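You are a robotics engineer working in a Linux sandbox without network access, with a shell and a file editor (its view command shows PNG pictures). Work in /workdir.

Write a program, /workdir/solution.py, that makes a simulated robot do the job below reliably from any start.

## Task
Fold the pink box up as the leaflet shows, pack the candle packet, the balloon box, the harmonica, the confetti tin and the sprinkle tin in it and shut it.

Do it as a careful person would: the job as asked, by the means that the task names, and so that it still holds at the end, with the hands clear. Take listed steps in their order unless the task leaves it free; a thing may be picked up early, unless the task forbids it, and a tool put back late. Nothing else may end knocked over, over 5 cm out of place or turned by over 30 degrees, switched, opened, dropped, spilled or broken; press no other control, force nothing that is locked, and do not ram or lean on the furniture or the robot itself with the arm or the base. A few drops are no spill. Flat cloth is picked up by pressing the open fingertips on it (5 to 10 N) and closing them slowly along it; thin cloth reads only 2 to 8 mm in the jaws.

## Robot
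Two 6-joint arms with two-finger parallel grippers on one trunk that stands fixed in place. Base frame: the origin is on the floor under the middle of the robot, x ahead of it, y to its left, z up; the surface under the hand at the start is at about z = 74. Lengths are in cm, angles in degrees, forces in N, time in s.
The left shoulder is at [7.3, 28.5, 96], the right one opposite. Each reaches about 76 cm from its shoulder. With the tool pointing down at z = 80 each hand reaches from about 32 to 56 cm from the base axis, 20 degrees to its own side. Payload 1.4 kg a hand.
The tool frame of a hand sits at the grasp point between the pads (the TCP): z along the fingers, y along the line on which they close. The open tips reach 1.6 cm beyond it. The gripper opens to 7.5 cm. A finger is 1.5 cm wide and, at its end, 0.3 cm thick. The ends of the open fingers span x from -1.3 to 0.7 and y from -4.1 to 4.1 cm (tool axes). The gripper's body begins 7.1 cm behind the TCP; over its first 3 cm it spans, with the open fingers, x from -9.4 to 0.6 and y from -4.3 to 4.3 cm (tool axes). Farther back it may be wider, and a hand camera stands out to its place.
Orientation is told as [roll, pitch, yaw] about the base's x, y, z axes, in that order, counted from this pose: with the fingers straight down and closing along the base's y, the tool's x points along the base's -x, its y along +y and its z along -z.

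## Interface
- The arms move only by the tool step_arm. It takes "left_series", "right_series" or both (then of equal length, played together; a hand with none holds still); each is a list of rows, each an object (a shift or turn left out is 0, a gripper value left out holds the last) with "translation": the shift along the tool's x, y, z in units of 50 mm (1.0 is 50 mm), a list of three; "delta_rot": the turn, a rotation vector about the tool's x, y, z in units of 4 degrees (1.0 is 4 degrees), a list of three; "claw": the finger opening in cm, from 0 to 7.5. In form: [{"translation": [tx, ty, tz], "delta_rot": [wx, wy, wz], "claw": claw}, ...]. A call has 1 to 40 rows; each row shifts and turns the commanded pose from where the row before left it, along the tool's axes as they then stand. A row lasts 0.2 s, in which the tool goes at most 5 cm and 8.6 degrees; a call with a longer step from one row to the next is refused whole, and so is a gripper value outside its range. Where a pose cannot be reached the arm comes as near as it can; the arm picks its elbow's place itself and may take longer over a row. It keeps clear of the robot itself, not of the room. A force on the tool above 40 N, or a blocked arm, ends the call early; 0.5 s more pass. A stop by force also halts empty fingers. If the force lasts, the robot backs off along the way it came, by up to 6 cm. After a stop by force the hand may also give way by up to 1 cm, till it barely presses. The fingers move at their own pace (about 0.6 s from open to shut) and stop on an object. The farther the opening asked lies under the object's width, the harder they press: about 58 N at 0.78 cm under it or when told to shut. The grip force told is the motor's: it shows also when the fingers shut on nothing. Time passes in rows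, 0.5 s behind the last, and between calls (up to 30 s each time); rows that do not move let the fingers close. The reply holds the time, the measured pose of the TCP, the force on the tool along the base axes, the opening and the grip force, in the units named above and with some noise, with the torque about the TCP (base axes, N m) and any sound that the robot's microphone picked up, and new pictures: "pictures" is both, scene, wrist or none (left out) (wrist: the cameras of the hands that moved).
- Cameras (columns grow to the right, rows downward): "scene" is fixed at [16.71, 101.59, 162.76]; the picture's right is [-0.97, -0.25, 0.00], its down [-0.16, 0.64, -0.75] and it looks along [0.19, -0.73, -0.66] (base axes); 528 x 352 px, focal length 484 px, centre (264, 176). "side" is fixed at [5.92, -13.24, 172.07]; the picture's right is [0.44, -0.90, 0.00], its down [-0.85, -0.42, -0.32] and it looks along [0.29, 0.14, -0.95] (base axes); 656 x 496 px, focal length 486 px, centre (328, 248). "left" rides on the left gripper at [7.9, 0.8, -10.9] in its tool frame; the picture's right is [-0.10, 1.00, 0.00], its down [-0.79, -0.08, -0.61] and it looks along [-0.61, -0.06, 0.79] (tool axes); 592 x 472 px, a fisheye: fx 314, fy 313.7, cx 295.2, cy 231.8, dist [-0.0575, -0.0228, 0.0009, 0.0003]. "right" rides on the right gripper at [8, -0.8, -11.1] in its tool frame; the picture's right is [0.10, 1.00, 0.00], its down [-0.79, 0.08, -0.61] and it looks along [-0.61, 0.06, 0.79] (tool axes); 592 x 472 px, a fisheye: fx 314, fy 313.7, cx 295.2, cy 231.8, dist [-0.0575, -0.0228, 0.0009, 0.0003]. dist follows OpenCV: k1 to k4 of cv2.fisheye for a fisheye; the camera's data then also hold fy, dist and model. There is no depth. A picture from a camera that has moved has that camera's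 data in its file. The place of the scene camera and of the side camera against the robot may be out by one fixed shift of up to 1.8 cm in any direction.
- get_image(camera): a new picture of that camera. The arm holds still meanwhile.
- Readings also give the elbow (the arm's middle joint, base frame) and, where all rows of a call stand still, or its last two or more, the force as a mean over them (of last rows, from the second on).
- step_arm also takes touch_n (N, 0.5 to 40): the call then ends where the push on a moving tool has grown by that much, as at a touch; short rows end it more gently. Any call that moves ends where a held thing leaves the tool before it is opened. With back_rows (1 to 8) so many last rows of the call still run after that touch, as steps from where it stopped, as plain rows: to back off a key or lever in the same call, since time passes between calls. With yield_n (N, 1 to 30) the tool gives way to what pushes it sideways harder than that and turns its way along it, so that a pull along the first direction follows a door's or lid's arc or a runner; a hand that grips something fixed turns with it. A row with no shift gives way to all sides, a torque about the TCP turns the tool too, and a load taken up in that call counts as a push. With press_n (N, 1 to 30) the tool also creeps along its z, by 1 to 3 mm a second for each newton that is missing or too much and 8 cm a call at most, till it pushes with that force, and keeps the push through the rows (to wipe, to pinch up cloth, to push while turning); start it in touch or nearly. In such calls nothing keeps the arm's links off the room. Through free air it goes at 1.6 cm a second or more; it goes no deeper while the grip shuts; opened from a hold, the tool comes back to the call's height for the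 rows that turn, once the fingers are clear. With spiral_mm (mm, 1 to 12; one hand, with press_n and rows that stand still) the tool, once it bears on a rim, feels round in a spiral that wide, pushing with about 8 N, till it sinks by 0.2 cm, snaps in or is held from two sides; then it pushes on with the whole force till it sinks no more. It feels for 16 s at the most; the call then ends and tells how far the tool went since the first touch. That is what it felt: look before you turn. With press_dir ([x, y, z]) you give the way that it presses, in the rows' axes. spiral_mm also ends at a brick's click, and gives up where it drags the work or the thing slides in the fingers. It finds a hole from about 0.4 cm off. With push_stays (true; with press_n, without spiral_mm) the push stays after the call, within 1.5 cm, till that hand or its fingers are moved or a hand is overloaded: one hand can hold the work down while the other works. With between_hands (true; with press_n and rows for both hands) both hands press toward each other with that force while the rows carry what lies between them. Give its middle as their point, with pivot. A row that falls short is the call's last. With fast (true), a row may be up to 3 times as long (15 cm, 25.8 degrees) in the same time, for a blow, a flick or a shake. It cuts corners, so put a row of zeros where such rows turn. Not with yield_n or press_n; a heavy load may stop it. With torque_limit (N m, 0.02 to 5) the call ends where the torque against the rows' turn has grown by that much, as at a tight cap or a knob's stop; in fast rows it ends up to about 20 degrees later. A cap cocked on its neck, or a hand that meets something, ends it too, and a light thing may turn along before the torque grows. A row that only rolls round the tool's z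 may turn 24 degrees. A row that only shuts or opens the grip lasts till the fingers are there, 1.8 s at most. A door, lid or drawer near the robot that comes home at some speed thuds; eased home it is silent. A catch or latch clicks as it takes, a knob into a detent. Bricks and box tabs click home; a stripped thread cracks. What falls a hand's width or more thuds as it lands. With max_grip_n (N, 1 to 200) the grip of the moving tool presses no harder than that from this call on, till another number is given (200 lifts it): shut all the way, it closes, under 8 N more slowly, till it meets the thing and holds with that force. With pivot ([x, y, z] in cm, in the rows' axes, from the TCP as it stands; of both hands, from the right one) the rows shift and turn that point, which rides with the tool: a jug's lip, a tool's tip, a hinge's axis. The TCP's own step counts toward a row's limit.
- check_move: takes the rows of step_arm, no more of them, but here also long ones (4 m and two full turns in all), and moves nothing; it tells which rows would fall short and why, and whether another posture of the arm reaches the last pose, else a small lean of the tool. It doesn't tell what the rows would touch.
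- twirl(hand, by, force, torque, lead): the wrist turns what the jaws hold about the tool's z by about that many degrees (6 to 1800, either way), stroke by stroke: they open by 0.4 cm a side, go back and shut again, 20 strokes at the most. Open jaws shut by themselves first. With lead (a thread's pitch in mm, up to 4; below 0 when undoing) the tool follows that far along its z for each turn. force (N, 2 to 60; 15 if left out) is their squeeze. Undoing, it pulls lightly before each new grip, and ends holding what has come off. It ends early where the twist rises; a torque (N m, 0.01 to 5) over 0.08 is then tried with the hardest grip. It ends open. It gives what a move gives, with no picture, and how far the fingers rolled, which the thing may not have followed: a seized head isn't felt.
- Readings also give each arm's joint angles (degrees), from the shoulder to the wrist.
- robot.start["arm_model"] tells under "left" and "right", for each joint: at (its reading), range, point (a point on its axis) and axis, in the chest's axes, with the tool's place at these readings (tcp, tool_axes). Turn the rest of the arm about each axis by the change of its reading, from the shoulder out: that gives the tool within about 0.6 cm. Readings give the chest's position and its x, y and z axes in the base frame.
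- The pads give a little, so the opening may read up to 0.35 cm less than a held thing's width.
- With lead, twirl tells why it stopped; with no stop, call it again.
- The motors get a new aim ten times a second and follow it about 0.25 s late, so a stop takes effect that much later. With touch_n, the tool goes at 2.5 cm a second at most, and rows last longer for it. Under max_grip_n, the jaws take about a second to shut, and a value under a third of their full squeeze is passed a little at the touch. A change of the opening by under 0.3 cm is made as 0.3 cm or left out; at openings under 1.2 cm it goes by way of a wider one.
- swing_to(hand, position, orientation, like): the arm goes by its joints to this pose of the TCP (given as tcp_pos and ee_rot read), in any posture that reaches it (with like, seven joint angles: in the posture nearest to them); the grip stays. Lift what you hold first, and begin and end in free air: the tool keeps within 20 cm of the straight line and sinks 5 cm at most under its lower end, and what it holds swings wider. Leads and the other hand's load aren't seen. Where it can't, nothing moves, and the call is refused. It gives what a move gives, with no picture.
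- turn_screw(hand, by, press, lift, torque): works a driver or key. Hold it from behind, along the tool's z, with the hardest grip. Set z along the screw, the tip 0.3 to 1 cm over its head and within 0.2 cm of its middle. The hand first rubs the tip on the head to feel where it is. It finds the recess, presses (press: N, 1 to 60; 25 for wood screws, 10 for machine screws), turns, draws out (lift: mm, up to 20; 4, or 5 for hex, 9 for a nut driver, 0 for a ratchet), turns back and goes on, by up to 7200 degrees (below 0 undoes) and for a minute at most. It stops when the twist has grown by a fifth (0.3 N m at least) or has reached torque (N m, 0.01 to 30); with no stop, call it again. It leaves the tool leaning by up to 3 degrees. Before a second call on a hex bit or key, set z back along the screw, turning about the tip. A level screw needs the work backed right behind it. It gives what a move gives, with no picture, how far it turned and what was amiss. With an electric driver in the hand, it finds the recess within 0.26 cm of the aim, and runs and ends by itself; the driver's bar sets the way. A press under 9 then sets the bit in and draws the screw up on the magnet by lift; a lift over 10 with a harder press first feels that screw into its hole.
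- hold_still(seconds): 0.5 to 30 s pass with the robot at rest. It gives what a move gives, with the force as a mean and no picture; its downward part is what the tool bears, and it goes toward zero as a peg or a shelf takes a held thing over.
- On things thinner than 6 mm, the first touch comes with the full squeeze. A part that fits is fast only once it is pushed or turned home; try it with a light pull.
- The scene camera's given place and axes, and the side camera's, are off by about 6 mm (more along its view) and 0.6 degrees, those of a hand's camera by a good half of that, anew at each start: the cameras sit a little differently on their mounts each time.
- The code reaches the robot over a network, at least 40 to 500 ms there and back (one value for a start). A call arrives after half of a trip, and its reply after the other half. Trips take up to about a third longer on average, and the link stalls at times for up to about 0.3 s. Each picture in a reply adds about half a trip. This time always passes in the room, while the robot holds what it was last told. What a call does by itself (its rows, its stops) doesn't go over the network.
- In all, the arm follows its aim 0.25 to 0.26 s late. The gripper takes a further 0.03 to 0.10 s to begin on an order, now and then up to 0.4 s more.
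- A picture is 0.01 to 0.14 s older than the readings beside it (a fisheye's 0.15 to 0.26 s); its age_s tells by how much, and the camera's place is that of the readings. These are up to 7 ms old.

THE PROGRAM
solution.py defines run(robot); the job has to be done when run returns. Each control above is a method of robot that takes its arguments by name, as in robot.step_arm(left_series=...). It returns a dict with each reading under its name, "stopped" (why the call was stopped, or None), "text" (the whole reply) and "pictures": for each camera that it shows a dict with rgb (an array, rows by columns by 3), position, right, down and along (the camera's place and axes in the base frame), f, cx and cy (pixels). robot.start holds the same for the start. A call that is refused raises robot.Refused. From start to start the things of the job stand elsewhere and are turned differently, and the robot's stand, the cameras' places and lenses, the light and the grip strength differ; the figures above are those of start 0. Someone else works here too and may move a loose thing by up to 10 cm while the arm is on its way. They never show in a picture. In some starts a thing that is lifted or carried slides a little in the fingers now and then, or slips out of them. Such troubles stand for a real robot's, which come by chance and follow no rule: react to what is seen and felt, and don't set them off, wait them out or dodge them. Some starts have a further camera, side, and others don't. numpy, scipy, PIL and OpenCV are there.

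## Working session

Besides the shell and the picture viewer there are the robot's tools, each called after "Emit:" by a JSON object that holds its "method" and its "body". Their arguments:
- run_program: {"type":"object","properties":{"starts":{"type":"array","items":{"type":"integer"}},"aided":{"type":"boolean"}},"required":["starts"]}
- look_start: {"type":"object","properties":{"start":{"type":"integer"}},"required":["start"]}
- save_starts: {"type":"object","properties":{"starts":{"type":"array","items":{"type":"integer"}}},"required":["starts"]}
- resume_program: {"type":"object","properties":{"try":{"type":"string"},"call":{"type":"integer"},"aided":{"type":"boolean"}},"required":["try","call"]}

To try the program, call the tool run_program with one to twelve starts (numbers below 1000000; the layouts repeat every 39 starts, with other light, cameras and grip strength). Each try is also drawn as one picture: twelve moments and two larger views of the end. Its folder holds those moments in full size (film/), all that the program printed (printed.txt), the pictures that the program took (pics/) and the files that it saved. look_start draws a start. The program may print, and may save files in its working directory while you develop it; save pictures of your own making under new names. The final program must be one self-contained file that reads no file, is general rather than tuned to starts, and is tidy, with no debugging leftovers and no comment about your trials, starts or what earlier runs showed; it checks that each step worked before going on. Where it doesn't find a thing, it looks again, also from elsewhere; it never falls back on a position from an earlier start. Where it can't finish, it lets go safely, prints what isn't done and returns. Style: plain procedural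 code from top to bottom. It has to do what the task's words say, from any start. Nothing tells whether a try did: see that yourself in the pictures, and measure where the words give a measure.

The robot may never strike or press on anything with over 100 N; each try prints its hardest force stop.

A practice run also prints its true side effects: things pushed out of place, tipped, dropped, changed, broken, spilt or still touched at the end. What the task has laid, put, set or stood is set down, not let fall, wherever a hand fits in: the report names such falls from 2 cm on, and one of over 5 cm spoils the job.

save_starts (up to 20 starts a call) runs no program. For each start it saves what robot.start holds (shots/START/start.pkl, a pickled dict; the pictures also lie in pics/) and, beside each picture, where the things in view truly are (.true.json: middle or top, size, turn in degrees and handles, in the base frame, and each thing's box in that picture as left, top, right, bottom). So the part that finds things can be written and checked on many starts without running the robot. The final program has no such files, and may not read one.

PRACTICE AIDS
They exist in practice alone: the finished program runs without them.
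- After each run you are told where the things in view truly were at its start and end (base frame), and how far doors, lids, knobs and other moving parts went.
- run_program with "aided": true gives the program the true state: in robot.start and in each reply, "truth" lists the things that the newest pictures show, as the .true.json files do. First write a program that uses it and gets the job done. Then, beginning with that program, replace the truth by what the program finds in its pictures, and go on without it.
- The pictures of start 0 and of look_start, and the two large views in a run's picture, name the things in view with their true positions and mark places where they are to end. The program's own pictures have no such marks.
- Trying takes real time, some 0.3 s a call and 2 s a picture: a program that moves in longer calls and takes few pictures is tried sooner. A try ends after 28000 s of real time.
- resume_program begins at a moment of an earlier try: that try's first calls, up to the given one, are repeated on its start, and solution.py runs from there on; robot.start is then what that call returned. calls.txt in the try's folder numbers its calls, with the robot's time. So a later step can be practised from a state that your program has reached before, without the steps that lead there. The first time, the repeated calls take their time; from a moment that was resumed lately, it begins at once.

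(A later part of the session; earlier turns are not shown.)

View /workdir/tmp/a.png

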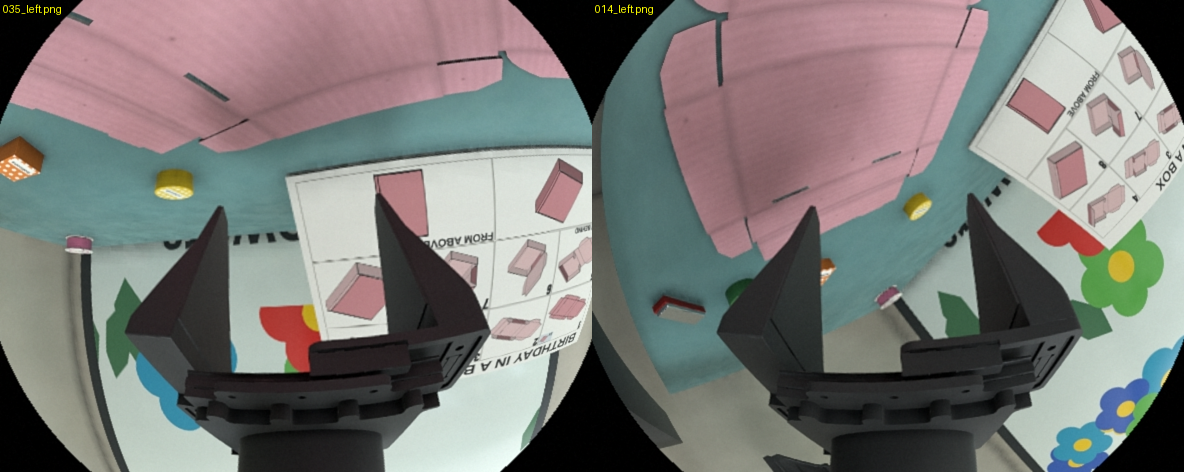

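```bash
cd /workdir && wc -l dev/*.py tools/*.py && ls && cat dev/kin.py
```

```text
  120 dev/box.py
  250 dev/core.py
  374 dev/fold.py
   36 dev/kin.py
   19 dev/rec.py
   20 dev/vis0.py
   28 tools/avg.py
   31 tools/coll.py
   27 tools/coll2.py
   16 tools/coll3.py
   23 tools/common.py
   38 tools/dry.py
    9 tools/forces.py
   21 tools/geo.py
   30 tools/kin_check.py
   11 tools/lag.py
   11 tools/maps.py
   13 tools/mont.py
   18 tools/reach_front.py
   18 tools/stiff.py
   14 tools/summ.py
    9 tools/t1.py
   12 tools/t2.py
   57 tools/t3.py
   11 tools/t4.py
   12 tools/t5.py
   20 tools/t6.py
   37 tools/t7.py
   13 tools/tips.py
 1298 total
dev
pics
runs
shots
solution.py
start0
tmp
tools
import numpy as np
from scipy.spatial.transform import Rotation as Ro
DOWN=np.diag([-1.,1.,-1.])
T0=np.array([[0,0,1.],[0,1,0],[-1,0,0]])
SG={'left':-1,'right':1}
LIM=np.array([[-148,173],[-88,118],[2,175],[-88,88],[2,178],[-118,118.]])
def rx(a): a=np.radians(a);c,s=np.cos(a),np.sin(a);return np.array([[1,0,0],[0,c,-s],[0,s,c]])
def ry(a): a=np.radians(a);c,s=np.cos(a),np.sin(a);return np.array([[c,0,s],[0,1,0],[-s,0,c]])
def rz(a): a=np.radians(a);c,s=np.cos(a),np.sin(a);return np.array([[c,-s,0],[s,c,0],[0,0,1]])
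def rot(e): return rz(e[2])@ry(e[1])@rx(e[0])@DOWN
def eul(R): return Ro.from_matrix(R@DOWN).as_euler('xyz',degrees=True)
def chain(h,q):
    g=SG[h];A=rz(g*q[0]);o=np.array([6.,-30.*g,96.])
    p2=o+A@[2,0,0];B=A@ry(q[1]);p3=p2+B@[0,0,26.4];C=B@ry(q[2]-90);p4=p3+C@[24.5,0,6.]
    D=C@ry(q[3]);p5=p4+D@[7.4,0,0];E=D@rz(-g*(q[4]-90));F=E@rx(g*q[5])
    pts=np.array([o,p2,p3,p4,p5,p5]);ax=np.array([[0,0,g],A[:,1],A[:,1],A[:,1],-g*D[:,2],g*E[:,0]])
    return p5+F@[16.63,0,-4.4],F@T0,pts,ax
def fk(h,q): return chain(h,q)[:2]
def jac(h,q):
    p,R,pts,ax=chain(h,q)
    return np.vstack([np.cross(ax,p-pts).T,ax.T])
def ik(h,p,R):
    g=SG[h];F=R@T0.T;W=np.asarray(p)-F@[16.63,0,-4.4]-[6.,-30.*g,96.]
    yaw=np.degrees(np.arctan2(W[1],W[0]));G=rz(-yaw)@F
    a5=np.degrees(np.arcsin(np.clip(G[1,0],-1,1)));ph=np.degrees(np.arctan2(-G[2,0],G[0,0]))
    if ph<-100: ph+=360
    X=(ry(ph)@rz(a5)).T@G;a6=np.degrees(np.arctan2(X[2,1],X[1,1]))
    u=np.hypot(W[0],W[1])-2-7.4*np.cos(np.radians(ph));v=W[2]+7.4*np.sin(np.radians(ph))
    L1,L2=26.4,np.hypot(24.5,6);c=(u*u+v*v-L1*L1-L2*L2)/(2*L1*L2)
    if abs(c)>1: return None
    e=np.arccos(c);q2=np.degrees(np.arctan2(u,v)-np.arctan2(L2*np.sin(e),L1+L2*np.cos(e)))
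    q3=np.degrees(e+np.arctan2(6,24.5))
    return np.array([g*yaw,q2,q3,ph-q2-q3+90,90-g*a5,g*a6])
def margin(q): return -99 if q is None else float(np.min(np.minimum(q-LIM[:,0],LIM[:,1]-q)))
def pose(r,h): return np.array(r[h+'_tcp_pos'],float),rot(r[h+'_ee_rot'])
def joints(r,h): return np.delete(np.array(r[h+'_joint angles'],float),2)
```

```bash
cd /workdir && cat dev/core.py
```

```text
import numpy as np,cv2,pickle
from box import *
HANDS=('left','right')
TABLE=74.
PLAY=np.array([.25,.75,.45,.38,.4,.4])
def friction(q): return np.array([.25,.42+.45*max(0,np.sin(np.radians(q[1]))),.45,.38,.4,.4])
BACKLASH=np.array([-.15,-.05,0,0,-.05,-.05])
TIPS=np.array([[.62,-3.9,1.55],[.62,3.9,1.55]])
S={}
robot=None
def begin(r):
    global robot
    robot=r;S['now']=r.start;S['shots']=[];S['ang']={}
    for h in HANDS:
        q=read_q(h);S[h]=dict(off=np.zeros(6),mount=MOUNT[h],cmd=T_of(h,q),aim=T_of(h,q),lead=np.zeros(6),claw=7.5,way=np.zeros(6),tips=[])
def T_of(h,q): p,R=fk(h,q);return frame(R,p)
def q_of(h,T): return ik(h,T[:3,3],T[:3,:3])
def read_q(h):
    q=ik(h,*pose(S['now'],h));j=joints(S['now'],h)
    return q if q is not None and np.abs(q-j).max()<.5 else j
def true_q(h): return read_q(h)+S[h]['off']+BACKLASH*S[h]['way']
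def where(h): return T_of(h,true_q(h))
def gap(A,B): return np.linalg.norm(A[:3,3]-B[:3,3]),np.degrees(Ro.from_matrix(A[:3,:3].T@B[:3,:3]).magnitude())
def blend(A,B,s,about=(0,0,1.5)):
    R=A[:3,:3]@Ro.from_rotvec(s*Ro.from_matrix(A[:3,:3].T@B[:3,:3]).as_rotvec()).as_matrix()
    return frame(R,(1-s)*put(A,about)+s*put(B,about)-R@about)
def spread(A,goals,step,spin=5.):
    out=[]
    for B in goals:
        d,a=gap(A,B);n=max(1,int(np.ceil(max(d/step,a/spin))))
        out+=[blend(A,B,(i+1)/n) for i in range(n)];A=B
    return out
def sync(h):
    a=S[h];q=read_q(h);T=T_of(h,q)
    S['now']=robot.swing_to(hand=h,position=T[:3,3].tolist(),orientation=eul(T[:3,:3]).tolist(),like=np.insert(q,2,0).tolist())
    a['cmd']=T;a['lead']=np.zeros(6);a['aim']=T_of(h,q+a['off'])
def row(A,B):
    D=inv(A)@B
    return {'translation':(D[:3,3]/5).tolist(),'delta_rot':(np.degrees(Ro.from_matrix(D[:3,:3]).as_rotvec())/4).tolist()}
def play(paths,claws={},rest=1,**opts):
    """Plays one pose per row for each hand, leading each joint by its friction."""
    n=max(len(p) for p in paths.values())+rest;rows={}
    for h,path in paths.items():
        a=S[h];q0=q_of(h,a['aim']);rows[h]=[];cl=claws.get(h)
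        for i in range(n):
            T=path[min(i,len(path)-1)] if path else a['aim'];q=q_of(h,T)
            if margin(q)<0: raise RuntimeError(f'{h} cannot reach {np.round(T[:3,3],1)} {q}')
            a['lead']=np.clip(a['lead']+6*(q-q0),-PLAY,PLAY);q0=q
            C=T_of(h,q-a['off']+a['lead']*(1-BACKLASH/PLAY));rows[h].append(row(a['cmd'],C));a['cmd']=C;a['aim']=T
            c=cl[i] if np.ndim(cl) and i<len(cl) else cl if cl is not None and not np.ndim(cl) and i==0 else None
            if c is not None: rows[h][-1]['claw']=a['claw']=float(np.clip(c,0,7.5))
        a['way']=a['lead']/PLAY
    for i in range(0,n,40):
        k={h+'_series':r[i:i+40] for h,r in rows.items()}
        S['now']=robot.step_arm(**k,**opts)
        short=[v for k,v in S['now'].items() if 'out of reach' in k]
        if S['now']['stopped'] or short: raise RuntimeError(f"STOP {S['now']['stopped']} {short}")
    return True
def move(h,*goals,step=3.,claw=None,rest=1,**opts):
    path=spread(S[h]['aim'],goals,step)
    if step>1 and len(path)>1: path[-1:]=[blend(path[-2],path[-1],s) for s in (.6,.9,1)]
    return play({h:path},{h:claw},rest,**opts)
def picture(c): return robot.get_image(camera=c)['pictures'][c]
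def eye(h): return where(h)@S[h]['mount']
def shoot(h):
    pic=picture(h);B=S['box'];C,_,found,e=fit(pic,inv(B)@eye(h),{})
    rms=np.sqrt(np.mean(e**2)) if len(e) else 9
    if S[h]['claw']>7.4: S[h]['tips'].append(tip_pixels(pic,h))
    S[h]['lens']={k:v for k,v in pic.items() if k not in('rgb','pink')}
    if len(e)>70 and rms<1.1:
        P=np.concatenate([f[1] for f in found]);q=np.concatenate([f[2] for f in found]);n=np.concatenate([f[3] for f in found])
        S['shots'].append(dict(h=h,q=read_q(h)+BACKLASH*S[h]['way'],P=P[::2],px=q[::2],n=n[::2]))
    return len(e),round(float(rms),2)
def calibrate():
    B0=S['box'];shots=S['shots'];N=len(shots)
    def parts(x): return {h:(x[12*i:12*i+6],MOUNT[h]@frame(turn(x[12*i+9:12*i+12]),x[12*i+6:12*i+9])) for i,h in enumerate(HANDS)},B0@frame(rz(x[26]),[x[24],x[25],0])
    def res(x):
        arms,B=parts(x);o=[x[:24]/np.tile([2,2,2,2,2,3,.3,.3,.3,.4,.4,.4],2),x[24:27]/10]
        for s in shots:
            off,M=arms[s['h']];C=inv(B)@T_of(s['h'],s['q']+off)@M
            o.append(((proj(S[s['h']]['lens'],C,s['P'])-s['px'])*s['n']).sum(1)/6)
        for h in HANDS:
            if S[h]['tips']: o.append((proj(S[h]['lens'],arms[h][1],TIPS)-np.median(S[h]['tips'],0)).ravel()/.7)
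        return np.concatenate(o)
    r=least_squares(res,np.zeros(27));arms,S['box']=parts(r.x)
    for h in HANDS:
        a=S[h];q=q_of(h,a['aim'])-a['off'];a['off'],a['mount']=arms[h];a['aim']=T_of(h,q+a['off'])
    return r
def tool(az,lean=0,tilt=0,spin=0): return rz(az)@ry(-lean)@rx(tilt)@rz(spin)@DOWN
def bearing(h,p): return np.degrees(np.arctan2(p[1]+30*SG[h],p[0]-6))
def at(R,p,point=(0,0,1.55)): return frame(R,np.asarray(p,float)-R@np.asarray(point,float))
def park(h): move(h,frame(tool(0),[30,-38*SG[h],96]),step=3.4)
def survey():
    for h in HANDS: sync(h)
    park('right')
    for h in HANDS:
        for (x,y,z,lean,tilt,spin) in [(2,3,14,0,0,0),(0,0,8,10,25,55),(3,8,9,30,-25,-55),(0,-5,7,0,-25,50),(2,2,8,35,20,-20),(-3,3,8,5,10,-65)]:
            p=put(S['box'],[x,y,z])
            while margin(q_of(h,T:=frame(tool(bearing(h,p),lean,tilt,spin),p)))<8 and lean<70: lean+=5
            move(h,T,step=3.4,rest=2);print(h,lean,shoot(h))
        r=calibrate();park(h)
    print(np.round(r.x,2),np.round(S['box'][:3,3],2),np.degrees(np.arctan2(S['box'][1,0],S['box'][0,0])))
def save(name):
    S['now']={k:v for k,v in S['now'].items() if k!='pictures'}
    S['n']=robot.n;pickle.dump(S,open(name+'.ck','wb'));print('CK',name,robot.n,S['now'].get('time_s'))
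def restore(r,path):
    global robot
    robot=r;S.update(pickle.load(open('/workdir/runs/'+path+'.ck','rb')))
    r.n=S.get('n',0)
    if 'left_tcp_pos' in r.start:
        assert abs(r.start['time_s']-S['now']['time_s'])<.3,(r.start['time_s'],S['now']['time_s']);S['now']=r.start
def truth(): return {t['name'].replace('pink box ',''):t for t in S['now'].get('truth',[])}
def angs():
    short=lambda n:''.join(w[0] for w in n.split()) if ' ' in n else n
    return ' '.join(f"{short(n)}={t['now']:.0f}" for n,t in sorted(truth().items()) if 'now' in t and abs(t['now'])>.5)
def bpose():
    b=truth().get('pink box');return (b['centre'],b['yaw'],b['tilt']) if b else None
def rep(tag,h,pt=(0,0,1.6)):
    I=inv(S['box']);n=S['now']
    print(tag,'aim',put(I@S[h]['aim'],pt),'is',put(I@where(h),pt),'F',I[:3,:3]@n.get(h+'_mean force',n[h+'_contact_force']),n[h+'_grip_width'],angs(),bpose())
def bx(R,p,pt=(0,0,1.6)): return S['box']@at(R,p,pt)
def byaw(): return np.degrees(np.arctan2(S['box'][1,0],S['box'][0,0]))

def chainlinks(h,q):
    g=SG[h];A=rz(g*q[0]);p2=np.array([6.,-30.*g,96.])+A@[2,0,0];B=A@ry(q[1]);p3=p2+B@[0,0,26.4];C=B@ry(q[2]-90);p4=p3+C@[24.5,0,6.]
    D=C@ry(q[3]);F=D@rz(-g*(q[4]-90))@rx(g*q[5])
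    return [frame(C,p3),frame(D,p4),frame(F@T0,p4+D@[7.4,0,0]+F@[16.63,0,-4.4])]
BALLS=[np.array([(x,0,5+x/24,4.) for x in np.linspace(2,24.5,7)]),np.array([(7.4,0,5,4.3),(3.5,0,3,3.8),(7.4,0,0,4.2)]),
 np.array([(-4.4,0,-13,3.5),(-4.4,0,-10,3.5),*[(x,y,-8.5,2.2) for x in(-7.5,-4.4,-1.3) for y in(-3,3)],(8,0,-11.5,2.5),(4,0,-12,1.5),(-2,0,-4.5,2.5),(-.7,0,-1.5,1.3)])]
RADII=np.concatenate([b[:,3] for b in BALLS])
def balls(h,q): return np.concatenate([put(T,b[:,:3]) for T,b in zip(chainlinks(h,q),BALLS)])
def clearance(A,B): return float((np.linalg.norm(A[:,None]-B[None],axis=2)-RADII[:,None]-RADII[None]).min())
def other(h): return HANDS[h=='left']
def best_hold(h,spots,poses):
    O=[balls(other(h),q_of(other(h),T)) for T in poses];best=[]
    for p in spots:
        w=put(S['box'],[*p,.3])
        for lean in(0,15,30):
            for tilt in(-30,-15,0,15,30):
                for spin in(-80,-40,0,40,80):
                    T=at(tool(bearing(h,w),lean,tilt,spin),w);q=q_of(h,T)
                    if margin(q)<10: continue
                    b=balls(h,q)
                    if (b[:-2,2]-RADII[:-2]).min()<TABLE+3 or (b[7:,0]-RADII[7:]).min()<18: continue
                    best.append((min(4,min(clearance(b,o) for o in O))-.02*(abs(lean)+abs(tilt))-.003*abs(spin),p,(lean,tilt,spin),T))
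    best.sort(key=lambda t:-t[0]);print('hold',best[0][:3]);return best[0][3]
def shift(T,d): return frame(T[:3,:3],T[:3,3]+d)
def hold(h,T,depth=2.):
    move(h,shift(T,[0,0,9]),shift(T,[0,0,1.5]),claw=0);move(h,shift(T,[0,0,-depth]),step=.7)
def above(h,T,dz):
    """T raised by dz, leaning outward as far as the reach needs."""
    az=bearing(h,T[:3,3]);tip=put(T,[0,0,1.6])+[0,0,dz]
    for lean in range(0,60,3):
        U=at(rz(az)@ry(-lean)@rz(-az)@T[:3,:3],tip,(0,0,1.6));q=q_of(h,U)
        if q is not None and q[2]>35 and margin(q)>3: return U
    return shift(T,[0,0,dz])
def glide(h,T):
    """Rows that go to T in joint space."""
    a,b=q_of(h,S[h]['aim']),q_of(h,T);fine=[T_of(h,a+(b-a)*s) for s in np.linspace(0,1,21)]
    n=int(max(max(d/3.4,t/5.) for d,t in map(gap,fine,fine[1:]))*20)+1
    return [T_of(h,a+(b-a)*s/n) for s in [*range(1,n),n-.4,n-.1,n]]
def travel(h,T,claw=None,**k): return play({h:glide(h,T)},{h:claw},**k)
def hold(h,T,depth=2.):
    travel(h,above(h,T,9),claw=0);move(h,shift(T,[0,0,1.5]));move(h,shift(T,[0,0,-depth]),step=.7)

STIFF=np.radians([80,80,80,10,10,10.])
def sag(h,T,force,point=(0,0,1.5)):
    """Joint deflection that a force exerted at a point of the tool takes."""
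    J=jac(h,q_of(h,T));return J.T@np.r_[force,np.cross(T[:3,:3]@point,force)]/100/STIFF
def go(h,T=None,push=(0,0,0),claw=None,step=3.,rows=1,point=(0,0,1.5),joint=False,more=0):
    """Queues rows that take a hand to T, where it exerts the force push (base axes)."""
    a=S[h];A=a['aim'];T=A if T is None else T;s0=a.get('sag',np.zeros(6));qa,qb=q_of(h,A),q_of(h,T)
    if margin(qb)<0: raise RuntimeError(f'{h} cannot reach {np.round(T[:3,3],1)} {qb}')
    s1=more+(s0 if push is None else sag(h,T,np.asarray(push,float),np.asarray(point,float)))
    s1=s1/max(1,np.abs(s1).max()/CAP)
    pose_at=(lambda s:T_of(h,qa+(qb-qa)*s)) if joint else (lambda s:blend(A,T,s))
    fine=[pose_at(s) for s in np.linspace(0,1,9)]
    n=max(rows,int(np.ceil(8*max(max(d/step,t/5.5) for d,t in map(gap,fine,fine[1:])))),int(np.ceil(np.abs(s1-s0).max()/2.5)))
    steps=[i/n for i in range(1,n+1)] if step<2 or n<3 else [*[i/n for i in range(1,n)],1-.4/n,1-.1/n,1]
    c0=a['claw'];q0=qa+s0
    for s in steps:
        q=q_of(h,pose_at(s))
        if margin(q)<0: raise RuntimeError(f'{h} cannot pass {np.round(pose_at(s)[:3,3],1)} {q}')
        q=q+s0+(s1-s0)*s;a['lead']=np.clip(a['lead']+6*(q-q0),-PLAY,PLAY);q0=q
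        C=T_of(h,q-a['off']+a['lead']/PLAY*(friction(q)-BACKLASH));d,t=gap(a['cmd'],C);k=int(max(d/4.9,t/8.4))+1;B=a['cmd']
        for i in range(k):
            X=blend(B,C,(i+1)/k,(0,0,0));a.setdefault('rows',[]).append(row(a['cmd'],X));a['cmd']=X
        if claw is not None: a['rows'][-1]['claw']=a['claw']=float(np.clip(claw if step>=2 else c0+(claw-c0)*s,0,7.5))
    a['aim'],a['sag'],a['way']=T,s1,a['lead']/PLAY
def wait(h,n=1): S[h].setdefault('rows',[]).extend({'translation':[0,0,0]} for _ in range(n))
def row_pose(r): return frame(turn(4*np.array(r.get('delta_rot',[0,0,0.]))),5*np.array(r.get('translation',[0,0,0]),float))
def send(rest=1,**opts):
    rows={h:S[h].pop('rows') for h in HANDS if S[h].get('rows')};n=max(map(len,rows.values()))+rest
    rows={h:(r+[{'translation':[0,0,0]}]*n)[:n] for h,r in rows.items()}
    while rows:
        last=all(len(r)<=40 for r in rows.values())
        S['now']=robot.step_arm(**{h+'_series':r[:40] for h,r in rows.items()},**{k:v for k,v in opts.items() if last or k!='pictures'})
        why=S['now']['stopped'];short=[v for k,v in S['now'].items() if 'out of reach' in k]
        if why and 'left the tool' in why and not short:
            k=int(why.split()[3]);again={};print('(slip)',end='')
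            for h in HANDS:
                later=rows.get(h,[])[k:];C=S[h]['cmd'];A=T_of(h,read_q(h))
                for r in later[::-1]: C=C@inv(row_pose(r))
                if h in rows or np.abs(S[h].get('sag',0)).max()>.3:
                    way=[blend(A,C,s,(0,0,0)) for s in np.linspace(0,1,5)];again[h]=[row(a,b) for a,b in zip(way,way[1:])]+later
                    claws=[r['claw'] for r in rows.get(h,[])[:k] if 'claw' in r]
                    if claws: again[h][3]['claw']=claws[-1]
                else: S[h]['cmd']=A
            n=max(map(len,again.values()))+1;rows={h:(r+[{'translation':[0,0,0]}]*n)[:n] for h,r in again.items()};continue
        if why or short:
            print('STOP',str(why)[:75],str(short)[:150])
            for h in (HANDS if why else rows): S[h].update(cmd=T_of(h,read_q(h)),aim=where(h),sag=np.zeros(6),lead=np.zeros(6))
            if STRICT: raise RuntimeError('stopped')
            return False
        rows={h:r[40:] for h,r in rows.items() if not last}
    return True
STRICT=True;CAP=12.5
def bdir(v): return S['box'][:3,:3]@np.asarray(v,float)
def say(tag,h=None,pt=(0,0,1.6)):
    I=inv(S['box']);n=S['now'];b=bpose()
    print(tag,*([] if h is None else [put(I@where(h),pt),'F',(I[:3,:3]@n[h+'_contact_force']).round(0),n[h+'_grip_width'],n[h+'_grasp_force']]),angs(),*([] if not b else [put(I,b[0])[:2].round(1),round(b[1]-byaw())]))
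def track():
    """Development: follows the box by the true state."""
    b=bpose()
    if b is None or (globals().get('DRY') and S.get('tracked')): return
    S['tracked']=globals().get('DRY')
    T=frame(rz(b[1]),[*b[0][:2],TABLE])
    if 'gauge' not in S: S['gauge']=S['box']@inv(T)
    S['box']=S['gauge']@T
def tang(n): return truth().get(n,{}).get('now',0)

def settle(h,tol=.15,tries=3):
    """Corrects each joint by its reading until the fingertips are where they were sent."""
    a=S[h]
    for _ in range(tries):
        if np.linalg.norm(put(where(h),[0,0,1.5])-put(a['aim'],[0,0,1.5]))<tol: return
        q=read_q(h);e=q_of(h,a['aim'])-true_q(h);c=q_of(h,a['cmd']);big=np.abs(e)>np.array([.08,.12,.12,.25,.25,.3]);way=np.where(big,np.sign(e),a['way'])
        c=np.where(big,np.where((c-q)*e>0,c+e,q+e+way*friction(q)),c);C=T_of(h,c)
        a['rows']=[row(a['cmd'],C)];a.update(cmd=C,way=way,lead=way*PLAY);send()

def miss(h): return put(S[h]['aim'],[0,0,1.5])-put(where(h),[0,0,1.5])
def trim(h,tol=.2,tries=2,most=np.array([5,5,4,16,12,5])):
    """Leans on each joint by what it lacks, so that the hand gets to its aim against a steady load."""
    a=S[h]
    for _ in range(tries):
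        if np.linalg.norm(miss(h))<tol: return
        s0=a.get('sag',np.zeros(6));go(h,push=None,more=np.clip(s0+.8*(q_of(h,a['aim'])-true_q(h)),-most,most)-s0,step=1);send()


def lack(h): return q_of(h,S[h]['aim'])-true_q(h)
```

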